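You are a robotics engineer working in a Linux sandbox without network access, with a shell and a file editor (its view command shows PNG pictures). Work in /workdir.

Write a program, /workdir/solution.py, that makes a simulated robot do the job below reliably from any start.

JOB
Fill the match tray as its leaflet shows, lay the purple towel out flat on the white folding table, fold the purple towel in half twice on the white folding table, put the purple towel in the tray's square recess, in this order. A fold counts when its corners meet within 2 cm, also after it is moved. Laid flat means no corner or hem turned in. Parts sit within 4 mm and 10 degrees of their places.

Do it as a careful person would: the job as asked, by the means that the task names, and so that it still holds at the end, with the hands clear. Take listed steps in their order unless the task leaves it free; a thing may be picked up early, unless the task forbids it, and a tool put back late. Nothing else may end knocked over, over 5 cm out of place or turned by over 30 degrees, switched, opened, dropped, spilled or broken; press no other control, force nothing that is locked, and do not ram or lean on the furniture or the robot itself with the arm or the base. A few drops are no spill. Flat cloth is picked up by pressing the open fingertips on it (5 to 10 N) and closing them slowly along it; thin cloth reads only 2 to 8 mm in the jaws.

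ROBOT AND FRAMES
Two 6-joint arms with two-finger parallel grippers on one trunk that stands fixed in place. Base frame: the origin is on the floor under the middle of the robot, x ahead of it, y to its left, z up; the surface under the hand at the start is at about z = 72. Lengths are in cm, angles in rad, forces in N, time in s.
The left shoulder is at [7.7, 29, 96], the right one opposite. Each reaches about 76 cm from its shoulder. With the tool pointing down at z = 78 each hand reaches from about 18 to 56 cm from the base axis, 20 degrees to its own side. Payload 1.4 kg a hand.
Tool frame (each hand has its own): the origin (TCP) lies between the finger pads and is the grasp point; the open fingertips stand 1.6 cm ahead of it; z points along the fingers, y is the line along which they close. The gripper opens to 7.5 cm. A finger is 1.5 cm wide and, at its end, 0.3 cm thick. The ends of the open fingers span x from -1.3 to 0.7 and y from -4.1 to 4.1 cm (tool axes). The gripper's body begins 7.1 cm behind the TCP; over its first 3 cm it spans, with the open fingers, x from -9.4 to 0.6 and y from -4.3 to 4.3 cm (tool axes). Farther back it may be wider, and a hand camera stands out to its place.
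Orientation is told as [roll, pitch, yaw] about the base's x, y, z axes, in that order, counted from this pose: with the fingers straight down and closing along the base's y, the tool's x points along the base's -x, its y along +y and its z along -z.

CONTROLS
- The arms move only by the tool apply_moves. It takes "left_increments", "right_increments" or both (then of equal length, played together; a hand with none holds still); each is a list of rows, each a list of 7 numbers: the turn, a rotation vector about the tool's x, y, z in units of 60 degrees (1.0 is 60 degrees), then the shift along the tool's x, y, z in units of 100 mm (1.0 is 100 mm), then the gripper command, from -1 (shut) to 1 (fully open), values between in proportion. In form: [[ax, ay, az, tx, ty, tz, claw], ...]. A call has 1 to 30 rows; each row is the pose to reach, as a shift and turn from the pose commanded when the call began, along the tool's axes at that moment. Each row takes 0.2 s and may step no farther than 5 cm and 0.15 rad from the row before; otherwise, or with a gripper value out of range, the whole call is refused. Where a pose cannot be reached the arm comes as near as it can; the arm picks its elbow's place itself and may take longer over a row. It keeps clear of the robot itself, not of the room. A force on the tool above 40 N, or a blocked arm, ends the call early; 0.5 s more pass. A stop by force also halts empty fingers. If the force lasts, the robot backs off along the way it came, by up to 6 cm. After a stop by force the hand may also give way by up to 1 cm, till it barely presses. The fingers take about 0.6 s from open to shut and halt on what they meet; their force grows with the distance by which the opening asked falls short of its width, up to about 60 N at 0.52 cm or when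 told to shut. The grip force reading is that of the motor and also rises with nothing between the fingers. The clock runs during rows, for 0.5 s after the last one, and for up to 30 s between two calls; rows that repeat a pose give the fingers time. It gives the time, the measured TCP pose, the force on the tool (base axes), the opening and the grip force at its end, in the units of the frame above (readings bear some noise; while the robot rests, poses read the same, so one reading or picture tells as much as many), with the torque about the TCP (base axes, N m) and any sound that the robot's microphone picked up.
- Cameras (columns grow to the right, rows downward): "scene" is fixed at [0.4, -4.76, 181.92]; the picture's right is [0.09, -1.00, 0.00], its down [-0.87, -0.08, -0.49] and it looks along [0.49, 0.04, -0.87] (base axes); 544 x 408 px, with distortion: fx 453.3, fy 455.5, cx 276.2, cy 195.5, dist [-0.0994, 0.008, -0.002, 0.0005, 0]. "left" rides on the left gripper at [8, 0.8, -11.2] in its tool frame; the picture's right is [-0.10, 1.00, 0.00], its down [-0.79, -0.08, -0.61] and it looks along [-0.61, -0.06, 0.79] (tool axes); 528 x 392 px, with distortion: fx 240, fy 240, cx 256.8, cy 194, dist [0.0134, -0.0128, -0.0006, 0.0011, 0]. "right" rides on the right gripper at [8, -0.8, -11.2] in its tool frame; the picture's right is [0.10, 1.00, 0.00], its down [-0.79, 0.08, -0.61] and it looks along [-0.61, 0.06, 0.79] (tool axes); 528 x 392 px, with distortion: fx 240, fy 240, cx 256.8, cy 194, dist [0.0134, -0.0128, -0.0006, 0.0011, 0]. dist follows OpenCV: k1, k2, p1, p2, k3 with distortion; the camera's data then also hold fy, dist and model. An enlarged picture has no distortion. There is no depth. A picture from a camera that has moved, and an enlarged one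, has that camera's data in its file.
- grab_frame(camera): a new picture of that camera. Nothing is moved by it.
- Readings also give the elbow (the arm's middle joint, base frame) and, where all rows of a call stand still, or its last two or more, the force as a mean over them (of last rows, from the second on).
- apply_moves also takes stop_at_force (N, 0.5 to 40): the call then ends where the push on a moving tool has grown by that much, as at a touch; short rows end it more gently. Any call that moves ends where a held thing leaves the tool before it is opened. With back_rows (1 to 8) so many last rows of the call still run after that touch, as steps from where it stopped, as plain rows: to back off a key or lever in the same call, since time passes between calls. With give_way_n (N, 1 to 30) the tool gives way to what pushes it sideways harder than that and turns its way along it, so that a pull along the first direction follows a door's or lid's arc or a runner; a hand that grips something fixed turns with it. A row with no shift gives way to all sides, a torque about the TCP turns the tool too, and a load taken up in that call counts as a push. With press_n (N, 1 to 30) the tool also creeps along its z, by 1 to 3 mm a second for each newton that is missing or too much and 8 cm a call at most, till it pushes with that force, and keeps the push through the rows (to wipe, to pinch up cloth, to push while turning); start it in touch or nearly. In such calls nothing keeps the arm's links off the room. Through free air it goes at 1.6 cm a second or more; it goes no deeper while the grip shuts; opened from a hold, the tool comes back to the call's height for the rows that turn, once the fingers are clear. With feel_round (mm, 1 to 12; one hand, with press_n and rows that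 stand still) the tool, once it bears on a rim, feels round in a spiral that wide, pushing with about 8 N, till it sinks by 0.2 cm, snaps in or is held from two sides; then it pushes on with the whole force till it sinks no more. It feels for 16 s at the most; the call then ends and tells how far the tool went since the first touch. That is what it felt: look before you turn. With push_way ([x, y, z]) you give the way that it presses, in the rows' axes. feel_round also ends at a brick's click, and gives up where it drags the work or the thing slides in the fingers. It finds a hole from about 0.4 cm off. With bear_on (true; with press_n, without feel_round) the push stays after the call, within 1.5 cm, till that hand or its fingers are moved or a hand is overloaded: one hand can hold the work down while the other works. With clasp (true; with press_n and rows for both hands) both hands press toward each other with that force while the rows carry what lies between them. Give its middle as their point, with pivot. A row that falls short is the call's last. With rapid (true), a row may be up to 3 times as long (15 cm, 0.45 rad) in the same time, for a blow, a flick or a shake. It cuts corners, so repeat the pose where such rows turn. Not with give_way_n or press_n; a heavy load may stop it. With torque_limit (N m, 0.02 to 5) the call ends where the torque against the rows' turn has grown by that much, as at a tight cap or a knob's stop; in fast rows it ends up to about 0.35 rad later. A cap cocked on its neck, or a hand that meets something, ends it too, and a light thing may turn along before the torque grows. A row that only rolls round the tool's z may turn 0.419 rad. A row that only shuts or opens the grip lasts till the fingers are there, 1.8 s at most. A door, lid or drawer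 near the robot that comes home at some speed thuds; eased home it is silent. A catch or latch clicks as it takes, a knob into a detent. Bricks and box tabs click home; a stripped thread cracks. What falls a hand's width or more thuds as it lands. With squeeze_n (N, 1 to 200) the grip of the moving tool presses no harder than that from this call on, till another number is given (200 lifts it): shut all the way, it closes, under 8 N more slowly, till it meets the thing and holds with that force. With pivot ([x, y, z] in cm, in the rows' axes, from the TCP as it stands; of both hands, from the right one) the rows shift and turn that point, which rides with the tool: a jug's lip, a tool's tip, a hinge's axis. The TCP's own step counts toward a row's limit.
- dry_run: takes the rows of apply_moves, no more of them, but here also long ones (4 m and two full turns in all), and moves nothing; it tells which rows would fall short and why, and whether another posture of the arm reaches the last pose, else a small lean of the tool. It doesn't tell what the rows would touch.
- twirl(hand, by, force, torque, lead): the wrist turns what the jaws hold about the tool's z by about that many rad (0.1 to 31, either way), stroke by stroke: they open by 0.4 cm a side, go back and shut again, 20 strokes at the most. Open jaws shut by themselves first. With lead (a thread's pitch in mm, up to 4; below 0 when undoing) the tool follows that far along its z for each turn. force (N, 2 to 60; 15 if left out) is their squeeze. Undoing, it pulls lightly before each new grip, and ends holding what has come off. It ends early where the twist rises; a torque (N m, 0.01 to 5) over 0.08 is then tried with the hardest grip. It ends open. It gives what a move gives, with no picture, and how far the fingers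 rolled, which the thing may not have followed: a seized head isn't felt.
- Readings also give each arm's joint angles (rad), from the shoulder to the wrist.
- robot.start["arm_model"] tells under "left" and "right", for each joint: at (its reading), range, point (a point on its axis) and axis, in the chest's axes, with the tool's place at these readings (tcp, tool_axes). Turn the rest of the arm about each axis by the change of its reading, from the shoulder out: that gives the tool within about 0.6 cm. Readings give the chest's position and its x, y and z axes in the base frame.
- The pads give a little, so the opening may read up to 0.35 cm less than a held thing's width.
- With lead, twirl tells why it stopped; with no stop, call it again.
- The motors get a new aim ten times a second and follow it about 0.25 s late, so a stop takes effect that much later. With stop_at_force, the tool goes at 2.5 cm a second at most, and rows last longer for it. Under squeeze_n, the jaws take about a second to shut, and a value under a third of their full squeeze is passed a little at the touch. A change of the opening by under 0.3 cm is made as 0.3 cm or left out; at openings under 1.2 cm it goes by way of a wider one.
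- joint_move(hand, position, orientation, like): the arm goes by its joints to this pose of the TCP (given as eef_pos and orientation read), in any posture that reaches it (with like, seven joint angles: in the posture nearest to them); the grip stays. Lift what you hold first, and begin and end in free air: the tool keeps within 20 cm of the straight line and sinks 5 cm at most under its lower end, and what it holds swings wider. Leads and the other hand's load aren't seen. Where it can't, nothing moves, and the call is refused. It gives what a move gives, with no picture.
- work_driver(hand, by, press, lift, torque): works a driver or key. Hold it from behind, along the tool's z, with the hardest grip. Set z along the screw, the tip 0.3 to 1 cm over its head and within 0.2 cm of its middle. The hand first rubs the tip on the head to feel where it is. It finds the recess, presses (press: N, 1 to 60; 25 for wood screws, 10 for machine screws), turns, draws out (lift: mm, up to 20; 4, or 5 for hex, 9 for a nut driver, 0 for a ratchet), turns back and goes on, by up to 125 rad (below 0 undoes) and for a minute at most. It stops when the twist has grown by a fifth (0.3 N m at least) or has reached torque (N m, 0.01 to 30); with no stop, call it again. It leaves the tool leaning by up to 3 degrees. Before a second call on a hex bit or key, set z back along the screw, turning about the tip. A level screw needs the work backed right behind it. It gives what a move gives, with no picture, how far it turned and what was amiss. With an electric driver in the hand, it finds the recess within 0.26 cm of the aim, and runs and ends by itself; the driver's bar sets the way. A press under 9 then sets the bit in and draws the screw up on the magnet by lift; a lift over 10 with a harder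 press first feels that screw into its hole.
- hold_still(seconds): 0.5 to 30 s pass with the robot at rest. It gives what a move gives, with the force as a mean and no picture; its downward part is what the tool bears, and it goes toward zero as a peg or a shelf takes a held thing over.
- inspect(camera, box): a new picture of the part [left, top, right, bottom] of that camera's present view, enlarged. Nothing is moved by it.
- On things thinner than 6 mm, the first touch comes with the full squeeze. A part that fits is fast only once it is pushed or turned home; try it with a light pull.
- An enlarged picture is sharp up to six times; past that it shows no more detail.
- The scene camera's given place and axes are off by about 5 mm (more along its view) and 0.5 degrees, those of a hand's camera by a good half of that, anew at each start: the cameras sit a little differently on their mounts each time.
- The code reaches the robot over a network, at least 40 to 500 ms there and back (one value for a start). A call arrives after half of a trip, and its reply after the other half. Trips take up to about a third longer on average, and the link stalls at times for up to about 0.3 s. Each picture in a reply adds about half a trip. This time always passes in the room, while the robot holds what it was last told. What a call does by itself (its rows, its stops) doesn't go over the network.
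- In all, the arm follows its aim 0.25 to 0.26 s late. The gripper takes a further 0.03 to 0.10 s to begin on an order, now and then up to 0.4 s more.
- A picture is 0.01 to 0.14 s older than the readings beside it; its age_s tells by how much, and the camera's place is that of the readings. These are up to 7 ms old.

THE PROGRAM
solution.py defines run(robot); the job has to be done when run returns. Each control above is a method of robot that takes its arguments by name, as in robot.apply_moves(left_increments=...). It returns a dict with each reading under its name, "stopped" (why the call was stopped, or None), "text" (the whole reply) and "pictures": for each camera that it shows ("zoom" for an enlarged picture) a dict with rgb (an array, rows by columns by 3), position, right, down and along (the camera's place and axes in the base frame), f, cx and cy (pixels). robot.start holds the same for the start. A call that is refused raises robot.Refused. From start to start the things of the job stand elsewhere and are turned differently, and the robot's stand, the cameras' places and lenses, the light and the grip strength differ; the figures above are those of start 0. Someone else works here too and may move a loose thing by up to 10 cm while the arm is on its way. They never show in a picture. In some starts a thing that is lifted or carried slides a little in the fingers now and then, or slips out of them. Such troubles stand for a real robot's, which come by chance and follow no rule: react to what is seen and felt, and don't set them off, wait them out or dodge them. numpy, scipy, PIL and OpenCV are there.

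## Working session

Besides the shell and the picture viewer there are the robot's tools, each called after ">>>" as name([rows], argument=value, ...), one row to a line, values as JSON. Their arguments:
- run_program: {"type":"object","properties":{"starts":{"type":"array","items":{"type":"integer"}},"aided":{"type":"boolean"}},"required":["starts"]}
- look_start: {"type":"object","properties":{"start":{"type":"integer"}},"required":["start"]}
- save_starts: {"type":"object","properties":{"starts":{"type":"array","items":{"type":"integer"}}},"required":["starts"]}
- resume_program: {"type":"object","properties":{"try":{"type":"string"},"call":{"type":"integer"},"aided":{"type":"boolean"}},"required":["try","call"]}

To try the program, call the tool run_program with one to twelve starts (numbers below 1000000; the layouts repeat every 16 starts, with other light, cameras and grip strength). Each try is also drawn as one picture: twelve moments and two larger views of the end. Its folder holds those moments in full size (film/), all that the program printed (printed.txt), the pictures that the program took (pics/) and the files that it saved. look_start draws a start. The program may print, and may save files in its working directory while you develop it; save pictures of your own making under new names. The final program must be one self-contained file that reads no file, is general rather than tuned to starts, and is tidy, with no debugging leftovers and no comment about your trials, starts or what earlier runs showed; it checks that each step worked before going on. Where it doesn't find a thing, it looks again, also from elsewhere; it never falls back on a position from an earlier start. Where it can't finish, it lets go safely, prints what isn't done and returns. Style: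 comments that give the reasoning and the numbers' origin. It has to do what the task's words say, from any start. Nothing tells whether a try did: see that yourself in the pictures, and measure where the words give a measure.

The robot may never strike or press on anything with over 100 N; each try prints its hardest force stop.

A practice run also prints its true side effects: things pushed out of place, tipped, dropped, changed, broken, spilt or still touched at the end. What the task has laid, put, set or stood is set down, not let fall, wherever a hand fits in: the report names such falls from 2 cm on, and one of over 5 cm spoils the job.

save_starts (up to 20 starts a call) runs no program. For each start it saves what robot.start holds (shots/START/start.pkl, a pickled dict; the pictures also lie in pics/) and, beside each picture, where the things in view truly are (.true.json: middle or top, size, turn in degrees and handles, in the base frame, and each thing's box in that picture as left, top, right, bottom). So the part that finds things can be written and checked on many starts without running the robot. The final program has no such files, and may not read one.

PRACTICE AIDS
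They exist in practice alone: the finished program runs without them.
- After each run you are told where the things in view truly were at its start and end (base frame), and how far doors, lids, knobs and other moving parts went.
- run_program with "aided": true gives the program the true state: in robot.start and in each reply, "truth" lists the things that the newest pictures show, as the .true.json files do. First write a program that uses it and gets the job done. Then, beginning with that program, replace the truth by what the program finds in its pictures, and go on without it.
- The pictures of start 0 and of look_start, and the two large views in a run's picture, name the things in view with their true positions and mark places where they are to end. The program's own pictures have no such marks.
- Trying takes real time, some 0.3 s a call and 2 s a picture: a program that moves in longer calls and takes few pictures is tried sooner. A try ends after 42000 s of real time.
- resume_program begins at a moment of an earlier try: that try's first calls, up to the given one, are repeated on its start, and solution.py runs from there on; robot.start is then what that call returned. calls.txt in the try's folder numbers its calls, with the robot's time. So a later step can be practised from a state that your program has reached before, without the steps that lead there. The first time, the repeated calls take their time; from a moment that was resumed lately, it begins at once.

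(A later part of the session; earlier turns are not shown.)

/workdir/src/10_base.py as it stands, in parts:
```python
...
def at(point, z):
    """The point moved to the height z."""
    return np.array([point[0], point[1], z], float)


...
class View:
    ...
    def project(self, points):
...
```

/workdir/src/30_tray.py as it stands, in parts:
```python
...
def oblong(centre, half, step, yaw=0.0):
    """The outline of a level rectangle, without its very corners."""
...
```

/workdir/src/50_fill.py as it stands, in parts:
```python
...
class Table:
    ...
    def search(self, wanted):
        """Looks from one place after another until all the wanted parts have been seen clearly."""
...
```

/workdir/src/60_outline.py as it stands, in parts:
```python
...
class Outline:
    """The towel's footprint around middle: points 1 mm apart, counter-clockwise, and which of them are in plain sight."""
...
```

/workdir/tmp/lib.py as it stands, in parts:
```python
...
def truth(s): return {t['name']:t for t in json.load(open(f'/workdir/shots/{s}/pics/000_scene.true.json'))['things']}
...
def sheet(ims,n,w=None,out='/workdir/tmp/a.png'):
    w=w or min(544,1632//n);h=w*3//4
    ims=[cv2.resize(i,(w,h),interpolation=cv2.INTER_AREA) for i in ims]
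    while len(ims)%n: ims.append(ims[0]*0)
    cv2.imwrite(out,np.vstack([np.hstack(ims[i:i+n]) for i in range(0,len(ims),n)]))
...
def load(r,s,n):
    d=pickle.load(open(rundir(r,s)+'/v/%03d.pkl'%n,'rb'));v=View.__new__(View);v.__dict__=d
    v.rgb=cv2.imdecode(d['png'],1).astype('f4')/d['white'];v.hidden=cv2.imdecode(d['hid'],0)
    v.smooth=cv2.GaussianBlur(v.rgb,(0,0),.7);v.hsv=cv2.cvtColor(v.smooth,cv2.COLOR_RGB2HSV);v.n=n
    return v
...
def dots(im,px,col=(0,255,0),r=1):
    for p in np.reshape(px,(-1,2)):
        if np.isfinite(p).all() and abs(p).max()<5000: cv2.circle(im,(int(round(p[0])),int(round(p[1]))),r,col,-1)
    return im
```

```bash
cd /workdir; cat > tmp/st.py <<'E'
# st.py RUN starts: corner offsets through the stow, in the packet's frame, top layer first
exec(open('/workdir/tmp/lib.py').read())
import re
np.set_printoptions(precision=2,suppress=True,linewidth=200,floatmode='fixed',sign=' ')
for s in sys.argv[2:]:
    L=open(f'/workdir/runs/{sys.argv[1]}_start{s}/dev.txt').read().split('\n')
    i=max(k for k,l in enumerate(L) if '] plan_stow' in l)
    for l in L[i-1::-1]:
        if 'CORNERS' in l: break
    o=np.array(eval(re.search(r'(\[\[.*\]\])',l)[1]));order=np.argsort(-o[:,2])
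    def pr(tag,o): print('   ',tag.ljust(8),*(q-o[order[3]]*[1,1,0]-[0,0,72.3] for q in o[order]))
    print(s);pr('before',o)
    for l in L[i:]:
        m=re.search(r'(\[\[\d.*\]\])',l)
        if m and ('own' in l or 'closeups' in l): pr(l[20:].split()[0][:7],np.array(eval(m[1])))
        elif re.search('scoop|release|plan_stow|follow',l): print('        ',l[19:170])
E
python3 tmp/st.py 026 115 116 121 124 125 126
```

```text
115
    before   [ 0.20  0.10  2.30] [ 1.20  1.20  1.40] [ 0.40  0.30  0.90] [ 0.00  0.00  0.00]
         plan_stow (-12, 0) (0, 0) end [-12.59  -6.57  72.4 ]
         scoop gap 0.9 tip [35.92 28.34 72.79] F [-0.61 -2.24  3.36]
         follow 8 [('r', array([34.4 , 22.34, 76.33]), 'off', array([-0.11, -0.05, -0.17]), 0.86)]
    own      [ 0.20  0.00  2.30] [ 1.20  1.20  1.40] [ 0.40  0.40  0.80] [ 0.00  0.00  0.00]
         follow 30 [('r', array([ 27.88, -23.79,  74.12]), 'off', array([-0.08,  0.98,  0.42]), 0.86)]
    own      [ 0.10 -0.20  2.60] [ 0.90  1.10  1.80] [ 0.30  0.50  1.30] [ 0.00  0.00  0.40]
                release r inner 2.51 z 1.77 outer -0.73 z 0.41 gap 3.51 F [ 0.9 -0.1  1.1]
                release r inner 2.39 z 7.68 outer -0.85 z 6.34 gap 3.51 F [ 0.7 -0.8 -1.4]
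    loseups  [-0.10 -1.00  2.60] [ 0.70  0.70  1.80] [ 0.30  0.40  1.30] [ 0.00  0.00  0.40]
116
    before   [ 0.50 -0.60  1.90] [ 0.00  0.60  1.00] [ 0.10  0.10  0.50] [ 0.00  0.00  0.00]
         lan_stow (-7, 4) (0, 4) end [-12.51  -6.7   72.4 ]
         coop gap 0.85 tip [35.15 16.36 72.9 ] F [-0.82 -1.71  3.66]
         ollow 8 [('r', array([34.32, 10.76, 76.68]), 'off', array([-0.24,  0.18,  0.18]), 0.82)]
    own      [ 0.50 -0.50  1.90] [ 0.10  0.70  1.00] [ 0.20  0.10  0.50] [ 0.00  0.00  0.00]
         ollow 30 [('r', array([ 32.87, -34.06,  74.14]), 'off', array([-0.32,  0.79,  0.44]), 0.82)]
    own      [ 0.00 -1.30  2.30] [ 0.20  0.50  1.50] [ 0.20  0.20  0.90] [ 0.00  0.00  0.40]
               release r inner 2.17 z 1.85 outer -1.04 z 0.56 gap 3.46 F [ 1.6 -0.6 -0.9]
               release r inner 2.19 z 7.69 outer -1.02 z 6.41 gap 3.46 F [ 0.2 -1.  -1. ]
    loseups  [-0.20 -1.40  2.30] [ 0.10  0.50  1.50] [ 0.20  0.20  0.90] [ 0.00  0.00  0.40]
121
    before   [ 0.10 -0.50  1.70] [ 0.40  0.40  1.10] [ 0.80  0.60  0.50] [ 0.00  0.00  0.00]
         plan_stow (-5, 4) (0, 4) end [-13.11  -6.66  72.4 ]
         scoop gap 0.76 tip [35.74 23.1  73.32] F [-1.01 -2.45  3.09]
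         follow 8 [('r', array([35.18, 16.98, 76.73]), 'off', array([0.01, 0.43, 0.23]), 0.76)]
    own      [-0.20 -0.70  1.70] [ 0.30  0.50  1.10] [ 0.70  0.60  0.50] [ 0.00  0.00  0.00]
         follow 30 [('r', array([ 32.24, -33.83,  74.21]), 'off', array([-0.17,  0.93,  0.51]), 0.76)]
    own      [-0.30 -0.80  2.10] [ 0.40  0.60  1.50] [ 0.70  0.60  0.90] [ 0.00  0.00  0.40]
                release r inner 2.55 z 1.71 outer -0.74 z 0.35 gap 3.56 F [ 1.   0.7 -1. ]
                release r inner 2.39 z 7.76 outer -0.88 z 6.42 gap 3.53 F [ 0.3  0.9 -1.4]
    loseups  [-0.50 -1.20  1.90] [ 0.40  0.60  1.50] [ 0.70  0.60  0.90] [ 0.00  0.00  0.40]
124
    before   [ 0.20 -1.30  2.40] [ 0.00 -0.20  1.80] [ 0.20 -0.10  0.70] [ 0.00  0.00  0.10]
         lan_stow (2, 0) (1, 0) end [-12.73  -6.45  72.4 ]
         coop gap 0.73 tip [33.9   8.2  73.13] F [-0.79 -1.89  4.62]
         ollow 8 [('r', array([33.73,  2.48, 76.87]), 'off', array([0.06, 0.28, 0.37]), 0.73)]
    own      [ 0.20 -1.20  2.20] [ 0.00 -0.10  1.80] [ 0.30  0.00  0.70] [ 0.00  0.00  0.00]
         ollow 30 [('r', array([ 27.67, -43.5 ,  74.12]), 'off', array([-0.1 ,  1.14,  0.42]), 0.73)]
    own      [-0.10 -1.30  2.70] [ 0.00  0.00  2.10] [ 0.30  0.20  1.20] [ 0.00  0.00  0.50]
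               release r inner 2.33 z 1.81 outer -0.92 z 0.46 gap 3.52 F [ 1.8 -1.2 -0.3]
               release r inner 2.33 z 7.72 outer -0.91 z 6.40 gap 3.50 F [-0.1 -0.3 -1.3]
    oseups   [-0.30 -1.90  2.70] [ 0.00 -0.30  2.10] [ 0.40  0.20  1.20] [ 0.00  0.00  0.50]
125
    before   [-1.00 -1.10  1.70] [ 0.10  0.50  1.00] [ 0.20 -0.30  0.60] [ 0.00  0.00  0.00]
         plan_stow (-10, 4) (0, 4) end [-12.5   -6.83  72.4 ]
         scoop gap 0.88 tip [36.05 17.58 73.08] F [-0.1  -1.58  3.47]
         follow 8 [('r', array([35.23, 12.1 , 76.86]), 'off', array([0.1 , 0.42, 0.36]), 0.84)]
    own      [-1.10 -1.30  1.70] [ 0.10  0.50  0.90] [ 0.20 -0.30  0.50] [ 0.00  0.00  0.00]
         follow 30 [('r', array([ 33.14, -34.32,  74.  ]), 'off', array([-0.05,  0.72,  0.3 ]), 0.84)]
    own      [-1.10 -1.90  2.00] [ 0.20  0.20  1.50] [ 0.30 -0.30  0.90] [ 0.00  0.00  0.40]
                release r inner 2.35 z 1.80 outer -0.90 z 0.46 gap 3.52 F [ 1.1 -0.1 -0.5]
                release r inner 2.13 z 7.77 outer -1.14 z 6.46 gap 3.52 F [ 0.3 -0.5 -0.4]
    loseups  [-1.30 -2.70  1.90] [ 0.10  0.00  1.50] [ 0.30 -0.30  1.00] [ 0.00  0.00  0.40]
126
    before   [-0.40 -0.60  1.80] [ 0.40  0.80  0.80] [ 1.00  0.10  0.50] [ 0.00  0.00  0.00]
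         plan_stow (-9, 4) (0, 4) end [-12.66  -6.84  72.4 ]
         scoop gap 0.88 tip [35.41 17.09 73.06] F [-0.69 -1.81  3.61]
         follow 8 [('r', array([34.68, 11.6 , 76.81]), 'off', array([0.05, 0.36, 0.31]), 0.88)]
    own      [-0.60 -0.80  1.80] [ 0.40  0.90  0.90] [ 1.00  0.30  0.50] [ 0.00  0.00  0.00]
         follow 30 [('r', array([ 32.96, -34.14,  74.03]), 'off', array([-0.05,  0.72,  0.33]), 0.88)]
    own      [-0.80 -1.50  2.20] [ 0.20  0.30  1.40] [ 0.80  0.10  0.90] [ 0.00  0.00  0.40]
                release r inner 2.32 z 1.92 outer -0.88 z 0.59 gap 3.46 F [ 0.2  0.1 -0.3]
                release r inner 2.18 z 7.86 outer -1.04 z 6.58 gap 3.46 F [-0.3  0.3 -1.2]
    loseups  [-1.00 -2.00  2.20] [ 0.10  0.20  1.40] [ 0.70  0.10  0.90] [ 0.00  0.00  0.40]
```

```bash
cd /workdir; cat tmp/top.py; python3 tmp/top.py 26 10 112 113 117 118 121
```

```text
# top.py RUN starts... : each round as a top-down chart (x up, y left) with true corners and the pinch places
exec(open('/workdir/tmp/lib.py').read())
import re
run=int(sys.argv[1]);rows=[];N=int(sys.argv[2]);S=200
for s in map(int,sys.argv[3:]):
    L=open(rundir(run,s)+'/dev.txt').read().split('\n');ims=[];cur=None
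    for i,l in enumerate(L):
        if '] see ' in l and 'RAISED' not in l and 'folds None' in l:
            n=int(re.search(r'p(\d+)\]',l)[1])-1;v=load(run,s,n);t=v.truth['purple towel']
            m=np.array(t['centre']);ch=Chart(m-21,m+21,42/S);im=ch.draw(v,v.rgb,72.6)[:S,:S]
            im=np.clip(im[::-1,::-1,::-1]*235,0,255).astype('u1').copy();P=lambda p,ch=ch:(S-1-ch.pixels(np.array(p))).astype(int).tolist()
            for k,c in enumerate(t['own_corners']): cv2.circle(im,P(c),2,(0,255,0),-1);cv2.putText(im,str(k+1),P(c),0,.45,(0,0,255),1)
            cv2.putText(im,'%d/%d %.2f y%.0f'%(s,n,t['lies_open'],m[1]),(2,12),0,.42,(0,0,0),1);ims.append(im);cur=(im,P)
        elif '] see ' in l: cur=None
        elif ' pinch [' in l and cur:
            for side,gap,tip in re.findall(r"\('(\w+)', \(.*?\), 'gap', ([\d.]+), 'tip', array\((\[.*?\])\)",l):
                p=cur[1](eval(tip));cv2.circle(cur[0],p,4,(0,255,255) if side=='left' else (255,255,0),2);cv2.putText(cur[0],gap,(p[0]-14,p[1]+16),0,.38,(0,90,0),1)
        elif cur and 'plan_spread' in l and 'cost' in l: cv2.putText(cur[0],'way'+re.search(r"'way', np.float64\((.*?)\)",l)[1],(2,S-4),0,.4,(0,0,0),1)
        elif cur and 'spread RAISED' in l: cv2.putText(cur[0],'X',(S-20,S-4),0,.7,(0,0,255),2)
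    rows+=ims
while len(rows)%N: rows.append(rows[0]*0)
cv2.imwrite('/workdir/tmp/a.png',np.vstack([np.hstack(rows[i:i+N]) for i in range(0,len(rows),N)]))
```

View /workdir/tmp/a.png

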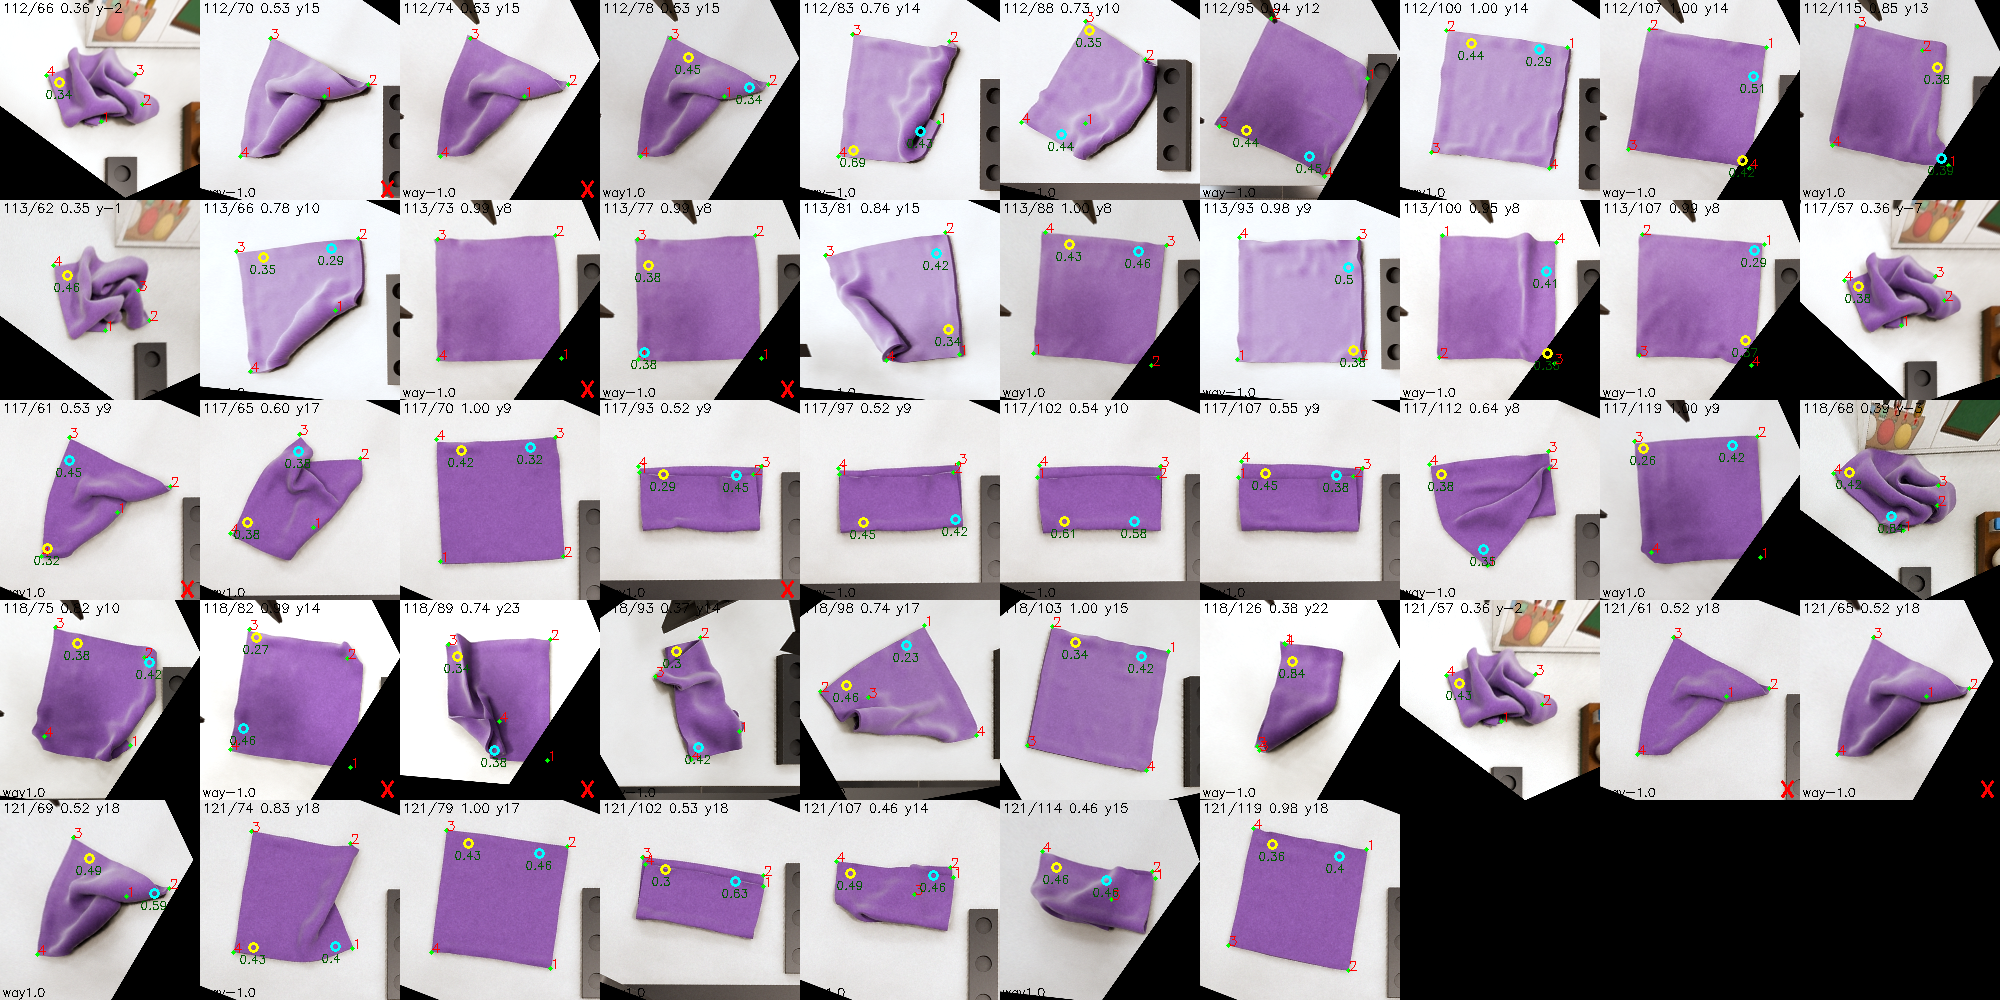

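```bash
cd /workdir; for s in 112 113 117 118 119 123; do echo == $s; grep -E 'outline area|\] see |TRUE open|\] fold |transfer' runs/026_start$s/dev.txt | sed -E 's/np.float(32|64)//g; s/array//g' | awk '/outline/{buf=buf"\n"substr($0,15,150);next} /\] see/{buf=buf"\n"substr($0,15,100);next} /TRUE open/{if($3>0.93)print buf"\n"substr($0,6,150);buf="";next} {print substr($0,15,80)}' ; done | grep -v '^$' | cut -c1-170 | head -130
```

```text
== 112
94]    outline area 579 seen 1.00 miss 24.96 wavy 4.97 False err False
95]    outline area 606 seen 0.86 miss 2.31 wavy 0.23 False err False
96]    outline area 611 seen 0.94 miss 2.03 wavy 0.43 False err False
96] see folds None False [(0.69), (0.59), (0.5), 0.46] 
 TRUE open 0.94 top 74.4 [[40.7, -2.7, 72.3], [53.5, 17.4, 72.3], [30.7, 28.4, 73.3], [20.2, 6.2, 72.3]] maxH 35.13 max3 35.13
101]    outline area 633 seen 1.00 miss 0.64 wavy 0.20 (([25.29, 25.4 ]), ([25.68, 24.25])) err [0.33 0.24 0.6  0.59]
101] see folds None True [(0.7), (0.62), (0.6), (0.52)] 
 TRUE open 1.0 top 73.0 [[52.3, -0.1, 72.3], [55.8, 25.4, 72.3], [30.3, 28.4, 72.7], [27.0, 3.8, 72.3]] maxH 36.00 max3 36.01
106]    outline area 627 seen 1.00 miss 2.56 wavy 3.88 False err False
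107]    outline area 622 seen 0.86 miss 3.72 wavy 0.14 False err False
108]    outline area 647 seen 0.93 miss 2.26 wavy 0.12 False err False
108] see folds None False [(0.78), (0.78), (0.74), (0.65)] 
 TRUE open 1.0 top 72.9 [[51.7, -0.1, 72.4], [55.5, 24.4, 72.3], [30.2, 28.8, 72.7], [26.4, 3.4, 72.3]] maxH 36.02 max3 36.02
== 113
72]    outline area 634 seen 1.00 miss 0.50 wavy 1.35 False err False
73]    outline area 612 seen 0.88 miss 5.63 wavy 0.17 False err False
74]    outline area 642 seen 0.93 miss 3.06 wavy 0.19 False err False
74] see folds None False [(0.83), (0.7), (0.65), (0.6)] 
 TRUE open 0.99 top 72.9 [[27.1, -4.9, 72.5], [52.9, -3.7, 72.3], [52.0, 21.1, 72.6], [26.8, 21.0, 72.9]] maxH 36.00 max3 36.00
76]    outline area 634 seen 1.00 miss 0.48 wavy 1.35 False err False
77]    outline area 613 seen 0.88 miss 5.52 wavy 0.17 False err False
78]    outline area 640 seen 0.93 miss 3.08 wavy 0.18 False err False
78] see folds None False [(0.7), (0.6), (0.51), (0.42)] 
 TRUE open 0.99 top 72.9 [[27.1, -4.9, 72.5], [52.9, -3.7, 72.3], [52.0, 21.1, 72.6], [26.8, 21.0, 72.9]] maxH 36.00 max3 36.00
87]    outline area 623 seen 1.00 miss 147.50 wavy 7.04 False err False
88]    outline area 616 seen 0.88 miss 4.69 wavy 0.07 False err False
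89]    outline area 639 seen 0.93 miss 2.77 wavy 0.08 False err False
89] see folds None False [(0.91), (0.9), (0.79), (0.77)] 
 TRUE open 1.0 top 73.0 [[29.2, 21.9, 72.8], [26.8, -2.8, 72.4], [51.9, -6.0, 72.5], [54.7, 19.5, 72.7]] maxH 35.97 max3 35.97
94]    outline area 628 seen 1.00 miss 0.39 wavy 0.32 (([24.2 , 25.74]), ([24.7, 25.7])) err [0.24 0.1  1.72 0.34]
94] see folds None True [(0.85), (0.72), (0.62), (0.51)] 
 TRUE open 0.98 top 72.9 [[27.3, 21.8, 72.8], [27.2, -3.9, 72.3], [52.8, -3.5, 72.4], [52.9, 21.4, 72.5]] maxH 36.06 max3 36.06
99]    outline area 601 seen 1.00 miss 5.41 wavy 4.17 False err False
100]    outline area 589 seen 0.89 miss 4.05 wavy 0.39 False err False
101]    outline area 610 seen 0.92 miss 3.01 wavy 0.38 False err False
101] see folds None False [(0.63), (0.59), (0.53), (0.5)] 
 TRUE open 0.95 top 74.4 [[54.2, 19.9, 72.7], [28.5, 20.7, 72.3], [27.2, -3.5, 72.4], [52.7, -4.0, 72.7]] maxH 35.73 max3 35.73
106]    outline area 613 seen 1.00 miss 9.22 wavy 5.62 False err False
107]    outline area 609 seen 0.90 miss 3.88 wavy 0.24 False err False
108]    outline area 627 seen 0.93 miss 2.68 wavy 0.23 False err False
108] see folds None False [(0.8), (0.68), (0.57), (0.47)] 
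 TRUE open 0.99 top 73.2 [[52.1, -6.1, 72.7], [54.2, 19.5, 72.3], [28.7, 20.2, 73.2], [26.7, -3.5, 72.7]] maxH 35.85 max3 35.85
== 117
71]    outline area 649 seen 1.00 miss 0.38 wavy 0.08 (([25.27, 25.47]), ([25.51, 25.73])) err [0.43 0.29 0.72 0.44]
71] see folds None True [(0.99), (0.84), (0.84), (0.82)] 
 TRUE open 1.0 top 72.9 [[27.5, 20.9, 72.5], [28.6, -4.9, 72.3], [53.7, -3.3, 72.4], [53.1, 21.7, 72.5]] maxH 36.16 max3 36.16
71] transfer True 
77] fold True
83] transfer True 
118]    outline area 648 seen 1.00 miss 1.77 wavy 0.19 False err False
119]    outline area 629 seen 0.89 miss 4.38 wavy 0.07 False err False
120]    outline area 631 seen 0.91 miss 3.98 wavy 0.14 False err False
120] see folds None False [(0.86), (0.86), (0.75), (0.74)] 
 TRUE open 1.0 top 73.5 [[28.1, -3.7, 72.3], [53.6, -3.0, 72.3], [52.5, 22.8, 72.4], [29.1, 19.3, 72.3]] maxH 36.02 max3 36.02
== 118
81]    outline area 642 seen 1.00 miss 1.62 wavy 0.20 False err False
82]    outline area 628 seen 0.87 miss 3.30 wavy 0.34 False err False
83]    outline area 622 seen 0.89 miss 5.33 wavy 0.41 False err False
83] see folds None False [(0.96), (0.82), (0.82), (0.74)] 
 TRUE open 0.99 top 73.8 [[26.7, 3.4, 72.5], [49.7, 4.1, 72.3], [55.7, 24.8, 72.4], [30.4, 28.7, 72.3]] maxH 36.04 max3 36.04
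104]    outline area 646 seen 1.00 miss 0.47 wavy 0.13 (([25.25, 25.67]), ([24.87, 25.9 ])) err [0.08 0.56 0.27 0.43]
104] see folds None True [(0.94), (0.94), (0.8), (0.8)] 
 TRUE open 1.0 top 72.9 [[50.8, 0.8, 72.7], [56.1, 25.0, 72.3], [31.1, 30.3, 72.3], [25.7, 5.3, 72.3]] maxH 36.22 max3 36.22
104] transfer True 
110] fold True
116] transfer True 
119] fold True
== 119
82]    outline area 653 seen 1.00 miss 0.38 wavy 0.08 (([25.35, 25.71]), ([25.79, 25.46])) err [0.35 0.32 0.4  0.41]
82] see folds None True [(0.84), (0.74), (0.71), (0.71)] 
 TRUE open 1.0 top 72.9 [[27.7, 21.9, 72.8], [26.6, -2.9, 72.3], [52.0, -4.6, 72.5], [53.1, 21.2, 72.3]] maxH 35.95 max3 35.96
82] transfer True 
88] fold True
94] transfer True 
== 123
70]    outline area 650 seen 1.00 miss 0.38 wavy 0.07 (([25.73, 25.54]), ([25.06, 25.73])) err [0.49 0.43 0.38 0.33]
70] see folds None True [(1.09), (1.06), (0.93), (0.93)] 
 TRUE open 1.0 top 72.9 [[26.0, 11.8, 72.9], [51.4, 7.8, 72.3], [55.5, 32.6, 72.3], [30.3, 37.0, 72.3]] maxH 36.10 max3 36.10
70] transfer True 
76] fold True
82] transfer True 
93]    outline area 650 seen 1.00 miss 0.30 wavy 0.08 (([25.74, 25.43]), ([25.24, 25.7 ])) err [0.71 0.35 0.29 0.46]
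93] see folds None True [(1.19), (1.19), (1.01), (1.01)] 
 TRUE open 1.0 top 72.9 [[26.3, 11.3, 72.4], [51.8, 8.9, 72.3], [54.3, 33.8, 72.3], [28.7, 37.0, 72.3]] maxH 36.38 max3 36.38
93] transfer True 
99] fold True
105] transfer True 
```

```bash
cd /workdir; cat > tmp/v2.py <<'E'
exec(open('/workdir/tmp/lib.py').read())
ims=[]
for s,n,lay in eval(sys.argv[2]):
    v=load(int(sys.argv[1]),s,n);t=v.truth['purple towel'];m=at(t['centre'],72)
    o=Outline([v],m,28,lay);c=o.oblong();print(s,n,v.cam,round(o.area),getattr(o,'missing',0),getattr(o,'wavy',0),c is not None)
    im=np.clip(v.rgb[:,:,::-1]*235,0,255).astype('u1').copy()
    dots(im,v.project(np.c_[o.points,np.full(len(o.points),72)])[::3],(0,255,0),0)
    dots(im,v.project(np.array(t['own_corners'])),(0,0,255),2);cv2.putText(im,f'{s}/{n}',(4,22),0,.8,(0,0,255),2);ims.append(im)
sheet(ims,3)
E
python3 tmp/v2.py 26 "[(113,71,1),(113,86,1),(113,93,1),(113,98,1),(112,105,1),(112,100,1),(118,120,4),(118,121,4),(117,117,1)]"; grep -n "def purple" -A8 src/*.py; grep -A14 'p119\] fold True' runs/026_start118/dev.txt | cut -c1-200
```

```text
113 71 scene 634 0.4862920002162916 1.3466755314298031 False
113 86 scene 622 109.33598112111628 7.045167883597856 False
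113 93 scene 628 0.3551575207552356 0.31432179146279676 True
113 98 scene 601 5.361124755088296 4.182524424248743 False
112 105 scene 627 3.2567183703846116 4.1103765692920815 False
112 100 scene 633 0.6476711916184771 0.1961458150948875 True
118 120 scene 139 0.33766218443630064 0.16592405005389932 True
118 121 left 94 0 0 False
117 117 scene 648 1.7692348027716525 0.184667684103567 False
src/30_tray.py:103:def purple(view):
src/30_tray.py-104-    return view.tint(282, 30, 0.17, 0.1)
src/30_tray.py-105-
src/30_tray.py-106-
src/30_tray.py-107-class Tray:
src/30_tray.py-108-    EDGES, OUTER = tray_outline()
src/30_tray.py-109-
src/30_tray.py-110-    def __init__(self, x, y, yaw):
src/30_tray.py-111-        self.centre, self.yaw, self.axes = np.array([x, y, 0.0]), yaw, rot([0, 0, yaw])
[ 852.0 3868 p119] fold True
[ 858.6 3883 p121]    outline area 139 seen 1.00 miss 0.34 wavy 0.16 (array([11.69, 11.78]), array([11.56, 11.98])) err [15.9  11.39  0.15 11.79]
[ 858.6 3883 p121] see folds 2 True [0.22, 0.22, np.float64(0.22), np.float64(0.19)] 
      TRUE open 0.27 top 75.4 [[31.3, 30.3, 74.0], [31.6, 30.3, 73.3], [31.5, 30.0, 72.3], [31.8, 29.6, 74.7]] maxH 0.86 max3 2.45
[ 858.6 3886 p121] plan_spread [(2, array([31.57, 29.8 ])), (1, array([29.29, 19.17]))] None
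[ 858.6 3886 p121] plan_spread [(2, array([31.57, 29.8 ])), (1, array([42.28, 27.86]))] None
[ 858.6 3889 p121] plan_spread [(2, array([31.57, 29.8 ])), (2, array([29.24, 17.95]))] None
[ 858.6 3889 p121] plan_spread [(2, array([31.57, 29.8 ]))] ['cost', 4.7, 'way', np.float64(1.0), [('left', (-10, 10), (-98, 10))]]
[ 871.4 3916 p122] found_by left [31.57 29.8  72.  ] [-0.03  0.47  0.  ] to true [0.06 0.03 1.3 ]
[ 872.9 3922 p122]        pinch l inner 2.90 z 1.79 outer -0.41 z 1.81 gap 3.31 F [-0.8 -0.1  0.6]
[ 875.0 3940 p122]        pinch l inner 2.83 z 1.07 outer -0.48 z 1.06 gap 3.31 F [-0.2  0.2  5.2]
[ 876.4 3955 p122]        pinch l inner 2.92 z 0.85 outer -0.35 z 0.82 gap 3.27 F [ 0.1  0.  15.4]
[ 878.8 3991 p122]        pinch l inner 2.77 z 0.87 outer 2.12 z 0.87 gap 0.65 F [-0.18  1.45 13.08]
[ 878.8 3991 p122] pinch [('left', (-10, 10), 'gap', 0.65, 'tip', array([34.03, 27.35, 72.87]), 'bite', array([ 2.35, -3.39,  0.  ]))]
[ 880.1 4013 p122] follow 4 [('l', array([34.29, 26.82, 74.51]), 'off', array([-0.08, -0.12,  0.08]), 0.61)]
```

View /workdir/tmp/a.png

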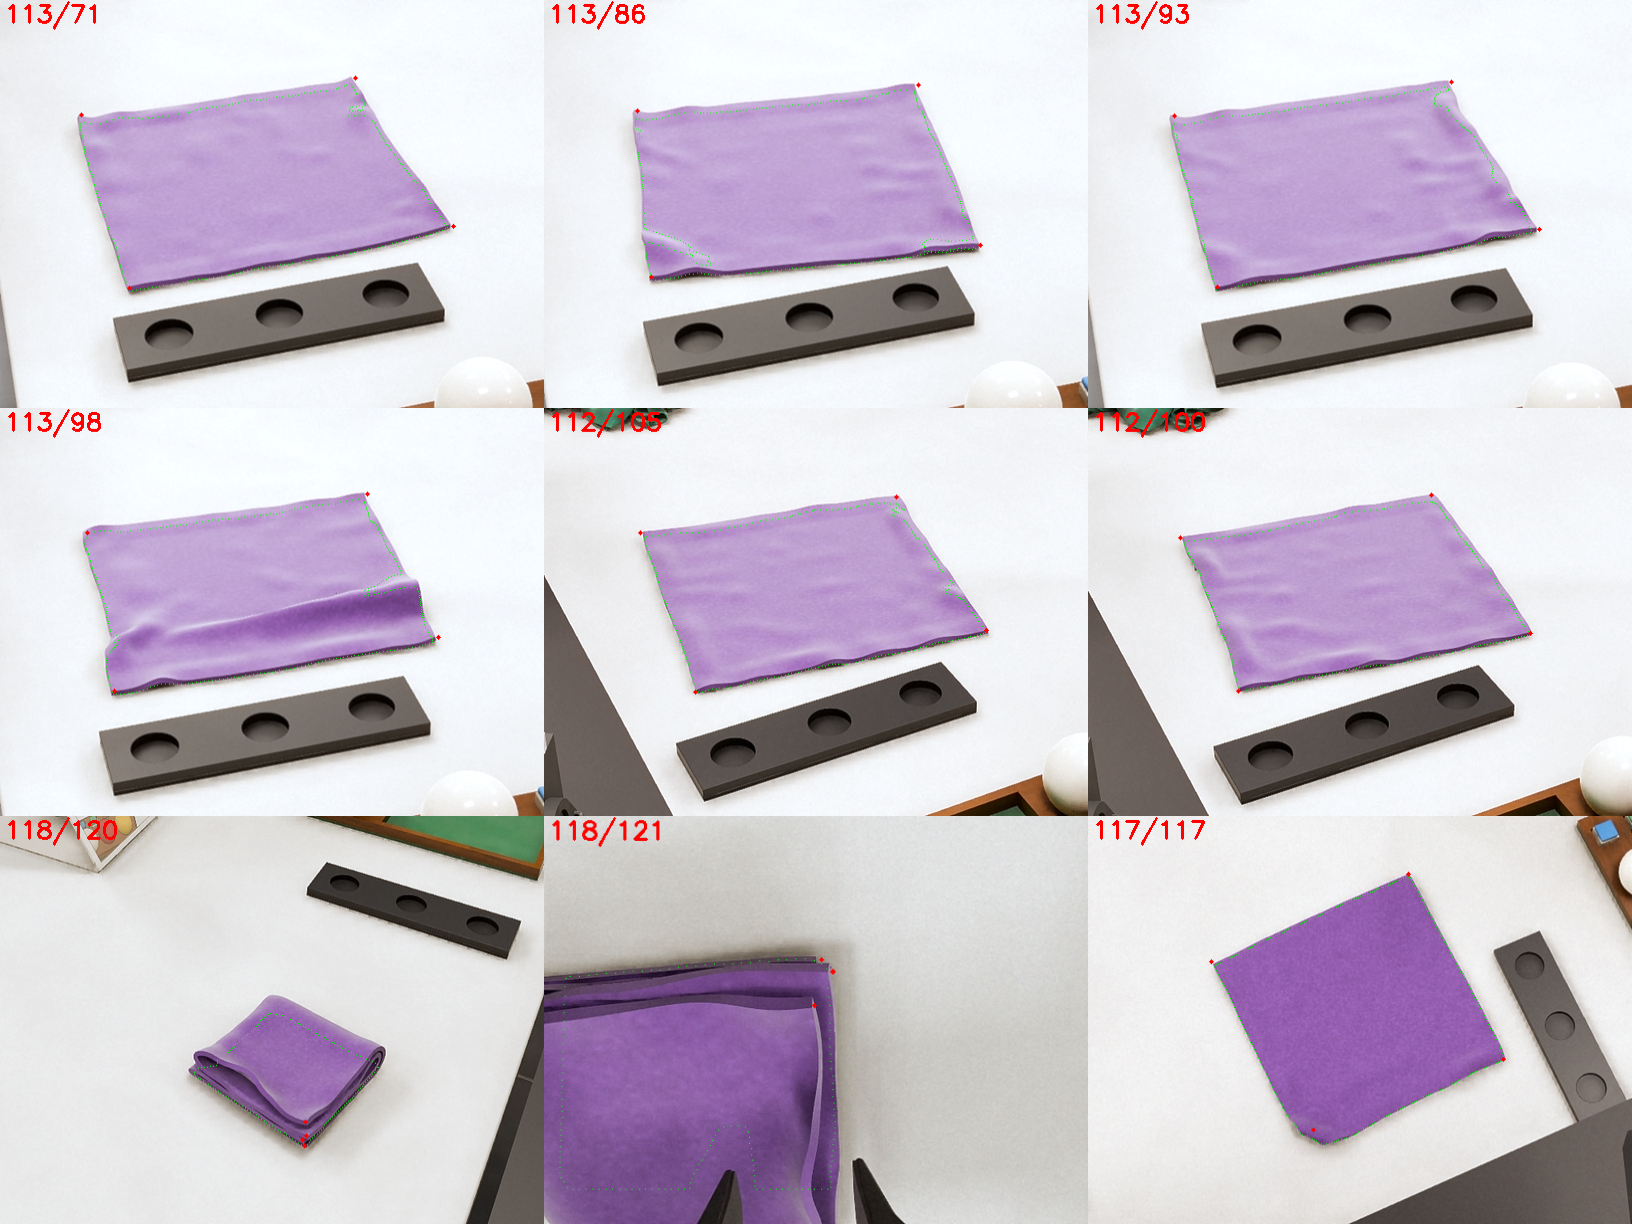

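```bash
cd /workdir; for s in 112 113 116 117 118 121 124 125; do grep -B7 -E '\] (spread|unfold|fold) RAISED' runs/026_start$s/dev.txt | grep -vE '\] None$|   pinch [lr]|outline area|TRUE|\] see ' | sed -E "s/np.float(32|64)//g; s/array//g; s/^\[ *[0-9.]+ +[0-9]+ /$s /" | cut -c1-250 | grep -vE 'None$' ; done | head -90
```

```text
112 p71] plan_spread [(2, ([55.7 , 21.01])), (2, ([31.48, 27.41]))] ['cost', 5.3, 'way', (-1.0), [('left', (-61, 36), (37, 10)), ('right', (30, 36), (-248, 25))]]
112 p71] approach RAISED Mishap()
112 p71] pinch RAISED Mishap()
112 p71] spread RAISED Mishap()
--
112 p75] plan_spread [(2, ([56.46, 21.74])), (2, ([31.45, 28.15]))] ['cost', 5.6, 'way', (-1.0), [('left', (-66, 36), (37, 10)), ('right', (35, 41), (-248, 25))]]
112 p75] approach RAISED Mishap()
112 p75] pinch RAISED Mishap()
112 p75] spread RAISED Mishap()
113 p74] plan_spread [(2, ([27.28, -4.38])), (2, ([52.5 , -3.06]))] ['cost', 2.9, 'way', (-1.0), [('left', (-39, 18), (-130, 18)), ('right', (61, 18), (-45, 2))]]
113 p74] PLAY STOP fell short [('left', ([31.34, -3.43, 84.99]), ([30.68, -3.97, 79.89])), ('right', ([52.22, -1.91, 85.36]), ([51.76, -1.42, 79.67]))]
113 p74] approach RAISED Mishap()
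113 p74] pinch RAISED Mishap()
113 p74] spread RAISED Mishap()
--
113 p80] pinch [('left', (12, -7), 'gap', 0.38, 'tip', ([46.68, 18.86, 72.22]), 'bite', ([-4.86, -2.74,  0.  ])), ('right', (67, 36), 'gap', 0.38, 'tip', ([28.36, 19.74, 72.16]), 'bite', ([ 2.02, -1.93,  0.  ]))]
113 p80] follow 4 [('l', ([46.71, 18.94, 75.86]), 'off', ([-0.09,  0.06, -0.22]), 0.38), ('r', ([28.62, 19.57, 76.17]), 'off', ([ 0.1 , -0.  ,  0.09]), 0.38)]
113 p80] follow RAISED Mishap()
113 p80] spread RAISED Mishap()
116 p65] plan_spread [(2, ([55.55, 21.4 ])), (2, ([30.81, 26.65]))] ['cost', 5.5, 'way', (-1.0), [('left', (-61, 18), (42, 18)), ('right', (39, 41), (-238, 41))]]
116 p65] approach RAISED Mishap()
116 p65] pinch RAISED Mishap()
116 p65] spread RAISED Mishap()
117 p64] pinch [('left', (84, 2), 'gap', 0.32, 'tip', ([29.8 , 20.26, 72.29]), 'bite', ([ 2.16, -1.25,  0.  ])), ('right', (18, 41), 'gap', 0.45, 'tip', ([48.26, 15.7 , 72.28]), 'bite', ([-4.72, -0.95,  0.  ]))]
117 p64] follow 4 [('l', ([30.16, 20.22, 76.25]), 'off', ([ 0.43, -0.06,  0.09]), 0.29), ('r', ([47.85, 15.38, 75.78]), 'off', ([-0.24, -0.19, -0.38]), 0.45)]
117 p64] follow RAISED Mishap()
117 p64] spread RAISED Mishap()
--
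117 p96] pinch [('left', (-86, 10), 'gap', 0.29, 'tip', ([39.88, 16.48, 72.37]), 'bite', ([-2.29, -5.21,  0.  ])), ('right', (87, 36), 'gap', 0.45, 'tip', ([39.69,  1.24, 72.47]), 'bite', ([-2.53,  5.12,  0.  ]))]
117 p96] STOPPED stopped in row 5 (left hand): the held thing left the tool; the commanded pose is now the measured one
117 p96] PLAY STOP stopped in row 5 (left hand): the held thing left the tool; the commanded pose is now the measured one [('left', ([39.57, 16.24, 77.45]), ([39.92, 15.18, 78.66])), ('right', ([39.4 ,  0.84, 77.62]), ([40.46,  1.41, 78.8 ]))]
117 p96] follow RAISED Mishap()
117 p96] spread RAISED Mishap()
118 p85] pinch [('left', (-47, 31), 'gap', 0.27, 'tip', ([53.99, 23.16, 72.33]), 'bite', ([-2.45, -1.64,  0.  ])), ('right', (32, 41), 'gap', 0.46, 'tip', ([34.89, 25.9 , 72.07]), 'bite', ([ 4.51, -3.59,  0.  ]))]
118 p85] follow 4 [('l', ([53.98, 23.05, 75.92]), 'off', ([-0.11, -0.14, -0.17]), 0.27), ('r', ([35.16, 25.57, 76.2 ]), 'off', ([ 0.15, -0.15,  0.11]), 0.46)]
118 p85] follow RAISED Mishap()
118 p85] spread RAISED Mishap()
--
118 p92] pinch [('left', (-11, 10), 'gap', 0.34, 'tip', ([53.55, 31.46, 72.33]), 'bite', ([-3.14, -2.7 ,  0.  ])), ('right', (43, 36), 'gap', 0.38, 'tip', ([33.84, 23.84, 72.48]), 'bite', ([ 1.9 , -1.77,  0.  ]))]
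118 p92] follow 4 [('l', ([53.73, 31.33, 76.1 ]), 'off', ([ 0.13, -0.07, -0.16]), 0.34), ('r', ([34.02, 23.89, 76.05]), 'off', ([ 0.01,  0.22, -0.2 ]), 0.34)]
118 p92] STOPPED stopped in row 6 (left hand): the arm was blocked (arm near the other arm); the commanded pose is now the measured one
118 p92] PLAY STOP stopped in row 6 (left hand): the arm was blocked (arm near the other arm); the commanded pose is now the measured one [('left', ([54.61, 31.01, 84.4 ]), ([60.99, 23.51, 98.7 ])), ('right', ([35.3 , 22.3 , 84.55]), ([ 53.89,   3.56
118 p92] follow RAISED Mishap()
118 p92] spread RAISED Mishap()
121 p62] plan_spread [(2, ([55.63, 23.  ])), (2, ([31.42, 30.73]))] ['cost', 5.3, 'way', (-1.0), [('left', (-67, 25), (42, 18)), ('right', (59, 41), (-213, 25))]]
121 p62] approach RAISED Mishap()
121 p62] pinch RAISED Mishap()
121 p62] spread RAISED Mishap()
--
121 p66] plan_spread [(2, ([55.65, 23.01])), (2, ([31.36, 30.65]))] ['cost', 5.3, 'way', (-1.0), [('left', (-67, 25), (42, 18)), ('right', (58, 41), (-213, 25))]]
121 p66] approach RAISED Mishap()
121 p66] pinch RAISED Mishap()
121 p66] spread RAISED Mishap()
124 p65] pinch [('left', (80, 2), 'gap', 0.42, 'tip', ([30.77, 15.23, 72.24]), 'bite', ([ 2.27, -1.1 ,  0.  ])), ('right', (16, 36), 'gap', 0.44, 'tip', ([50.11, 11.14, 72.2 ]), 'bite', ([-4.03, -1.25,  0.  ]))]
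124 p65] follow 4 [('l', ([30.87, 15.16, 76.09]), 'off', ([ 0.18, -0.11, -0.01]), 0.42), ('r', ([49.78, 11.08, 75.8 ]), 'off', ([-0.15,  0.07, -0.3 ]), 0.42)]
124 p65] follow RAISED Mishap()
124 p65] spread RAISED Mishap()
```

```bash
cd /workdir; grep -n -B12 -A6 'STOPPED' runs/026_start125/dev.txt | cut -c1-220 | head -60; echo; grep -n -A32 'plan shaper' runs/026_start121/dev.txt | cut -c1-200 | head -60
```

```text
311-[ 873.2 4033 p116]    own [[30.5, 22.7, 77.1], [31.3, 23.5, 77.6], [31.0, 27.5, 72.9], [30.8, 27.8, 72.3]] maxH 5.11 max3 7.01
312-[ 879.3 4094 p116]        release l inner 3.59 z 0.83 outer -1.27 z 0.34 gap 4.88 F [ 0.  -0.3 -1.1]
313-[ 881.1 4104 p116]        release l inner 3.52 z 6.91 outer -1.33 z 6.45 gap 4.88 F [ 0.9  0.7 -1.3]
314-[ 881.1 4104 p116] fold True
315-[ 885.4 4117 p118]    outline area 164 seen 1.00 miss 0.73 wavy 0.08 (array([13.05, 12.37]), array([12.45, 13.61])) err [17.12 12.12  0.71 11.87]
316-[ 885.4 4117 p118] see folds 2 True [np.float64(0.28), np.float64(0.24), np.float64(0.24), 0.23] 
317-      TRUE open 0.28 top 75.7 [[30.4, 27.2, 74.0], [31.4, 28.7, 73.3], [31.5, 28.0, 72.8], [31.3, 28.3, 72.3]] maxH 1.80 max3 2.22
318-[ 892.0 4133 p120] closeups fold2 CORNERS open 0.28 top 75.7 [[30.4, 27.2, 74.0], [31.4, 28.7, 73.3], [31.5, 28.0, 72.8], [31.3, 28.3, 72.3]] maxH 1.80 max3 2.22
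319-[ 892.0 4133 p120] corners_meet true 1.803
320-[ 900.4 4154 p121] fit q 0.984 dc [ 0.24 -0.06  0.03] dR [-0.   -0.21 -0.23]
321-[ 900.4 4154 p121] plan_stow (-10, 4) (0, 4) end [-12.58  -6.8   72.4 ]
322-[ 905.4 4168 p122] found_by right [28.96 15.42 72.  ] [-0.18  0.74  0.  ] to true [ 1.62 11.04  2.  ]
323:[ 913.1 4188 p122] STOPPED stopped in row 8 (right hand): the force on the tool passed its limit at 40 N (the readings are from after the stop); the commanded pose is now the measured one
324-[ 913.1 4188 p122] PLAY STOP stopped in row 8 (right hand): the force on the tool passed its limit at 40 N (the readings are from after the stop); the commanded pose is now the measured one [('right', array([35.55, 1
325-[ 913.1 4188 p122] scoop RAISED Mishap()
326-[ 918.7 4228 p122] put_down None
327-[ 926.8 4251 p124]    outline area 164 seen 1.00 miss 0.83 wavy 0.11 (array([13.13, 12.31]), array([12.34, 13.68])) err [17.08 12.12  0.77 11.85]
328-[ 926.8 4251 p124] see folds 2 True [np.float64(0.26), 0.26, 0.26, np.float64(0.22)] 
329-      TRUE open 0.28 top 75.7 [[30.3, 27.1, 74.0], [31.4, 28.7, 73.3], [31.5, 27.9, 72.9], [31.3, 28.2, 72.3]] maxH 1.94 max3 2.26

88:[ 277.4  905 p47] plan shaper cost 2.845 right take yaw/tilt 30.0 22.0 seat put 74.744 22.0
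89-[ 282.2  919 p48]    pfit shaper q 0.887 d [ 0.37  0.29 -0.51]
90-[ 282.2  920 p49]    pfit shaper q 0.952 d [0.04 0.05 0.03]
91-[ 282.2  920 p49] close_look True [ 59.85 -11.07  73.5 ] vs truth [0.05 0.33 0.  ]
92-[ 287.8  941 p49] take_part [ 0.2  -0.    1.71] gap 2.71
93-[ 291.2  956 p50] fit q 1.0 dc [ 0.03 -0.01 -0.01] dR [-0.15  0.2   0.04]
94-[ 293.3  965 p51] fit q 0.361 dc [-0.  0. -0.] dR [ 0.05  0.   -0.14]
95-[ 293.3  965 p51] sight_seat foot off [-0.38 -0.61  1.31] true [-0.5  -0.55  1.95] lean [ 4.01 13.36]
96-[ 310.1 1036 p51] seat_in_pocket True foot z -0.68 F [-1.7 -0.2  1.5]
97-[ 312.6 1047 p52] fit q 0.528 dc [ 0.01 -0.    0.  ] dR [-0.03 -0.    0.1 ]
98-[ 312.6 1047 p52] check_seated True true off [-0.1  0.   0.5] 46
99-[ 331.1 1095 p54] find_site [41. 17. 72.] -8.0
100-[ 331.1 1100 p56]    outline area 221 seen 1.00 miss 8.67 wavy 2.68 False err False
101-[ 338.8 1116 p57]    outline area 211 seen 1.00 miss 9.62 wavy 4.12 False err False
102-[ 350.8 1147 p58]    outline area 212 seen 1.00 miss 12.24 wavy 3.94 False err False
103-[ 350.8 1147 p58] see folds None False [0.24, 0.22, np.float64(0.21), np.float64(0.19)] 
104-      TRUE open 0.36 top 77.3 [[52.9, -2.4, 72.4], [56.5, -10.9, 72.5], [62.8, -9.4, 72.3], [62.6, 9.3, 72.8]] maxH 21.10 max3 21.10
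105-[ 350.8 1148 p58] plan_spread [(2, array([62.92,  8.93])), (1, array([53.5 ,  5.82]))] None
106-[ 350.8 1149 p58] plan_spread [(2, array([62.85,  8.97])), (1, array([53.44,  5.76]))] None
107-[ 350.8 1150 p58] plan_spread [(2, array([62.92,  8.93]))] ['cost', 0.9, 'way', np.float64(-1.0), [('left', (19, 36), (82, 31))]]
108-[ 357.0 1166 p59] found_by left [62.92  8.93 72.  ] [0.15 0.52 0.  ] to true [-0.47 -0.15  0.8 ]
109-[ 358.9 1174 p59]        pinch l inner 2.92 z 1.92 outer -0.41 z 1.90 gap 3.33 F [ 0.3 -0.8  1.2]
110-[ 361.4 1195 p59]        pinch l inner 2.81 z 1.02 outer -0.52 z 1.00 gap 3.33 F [0.2 0.6 0.4]
111-[ 363.0 1207 p59]        pinch l inner 2.64 z 0.11 outer -0.66 z 0.12 gap 3.30 F [-1.5 -0.2  9.9]
112-[ 365.5 1233 p59]        pinch l inner 2.33 z 0.11 outer 1.90 z 0.11 gap 0.43 F [-3.88  2.11  9.44]
113-[ 365.5 1233 p59] pinch [('left', (19, 36), 'gap', 0.43, 'tip', array([60.88,  6.47, 72.11]), 'bite', array([-2.27, -3.57,  0.  ]))]
114-[ 367.5 1251 p59] follow 4 [('l', array([60.  ,  8.38, 73.18]), 'off', array([-0.37,  0.17, -0.55]), 0.43)]
115-[ 371.8 1293 p59] follow 18 [('l', array([32.42, 28.19, 72.46]), 'off', array([ 0.29, -0.05,  0.16]), 0.43)]
116-[ 371.8 1297 p60]    own [[43.1, 12.1, 72.3], [44.9, 3.2, 73.0], [55.5, 23.2, 72.6], [33.0, 30.5, 73.9]] maxH 29.78 max3 29.79
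117-[ 374.3 1315 p60]        release l inner 2.84 z 0.45 outer -1.19 z 0.43 gap 4.03 F [ 0.6 -0.2  0.4]
118-[ 375.9 1323 p60]        release l inner 2.75 z 6.32 outer -1.28 z 6.29 gap 4.03 F [-0.2  0.  -1.2]
119-[ 375.9 1323 p60] spread None
120-[ 379.6 1336 p62]    outline area 329 seen 1.00 miss 4.26 wavy 0.84 False err False
```

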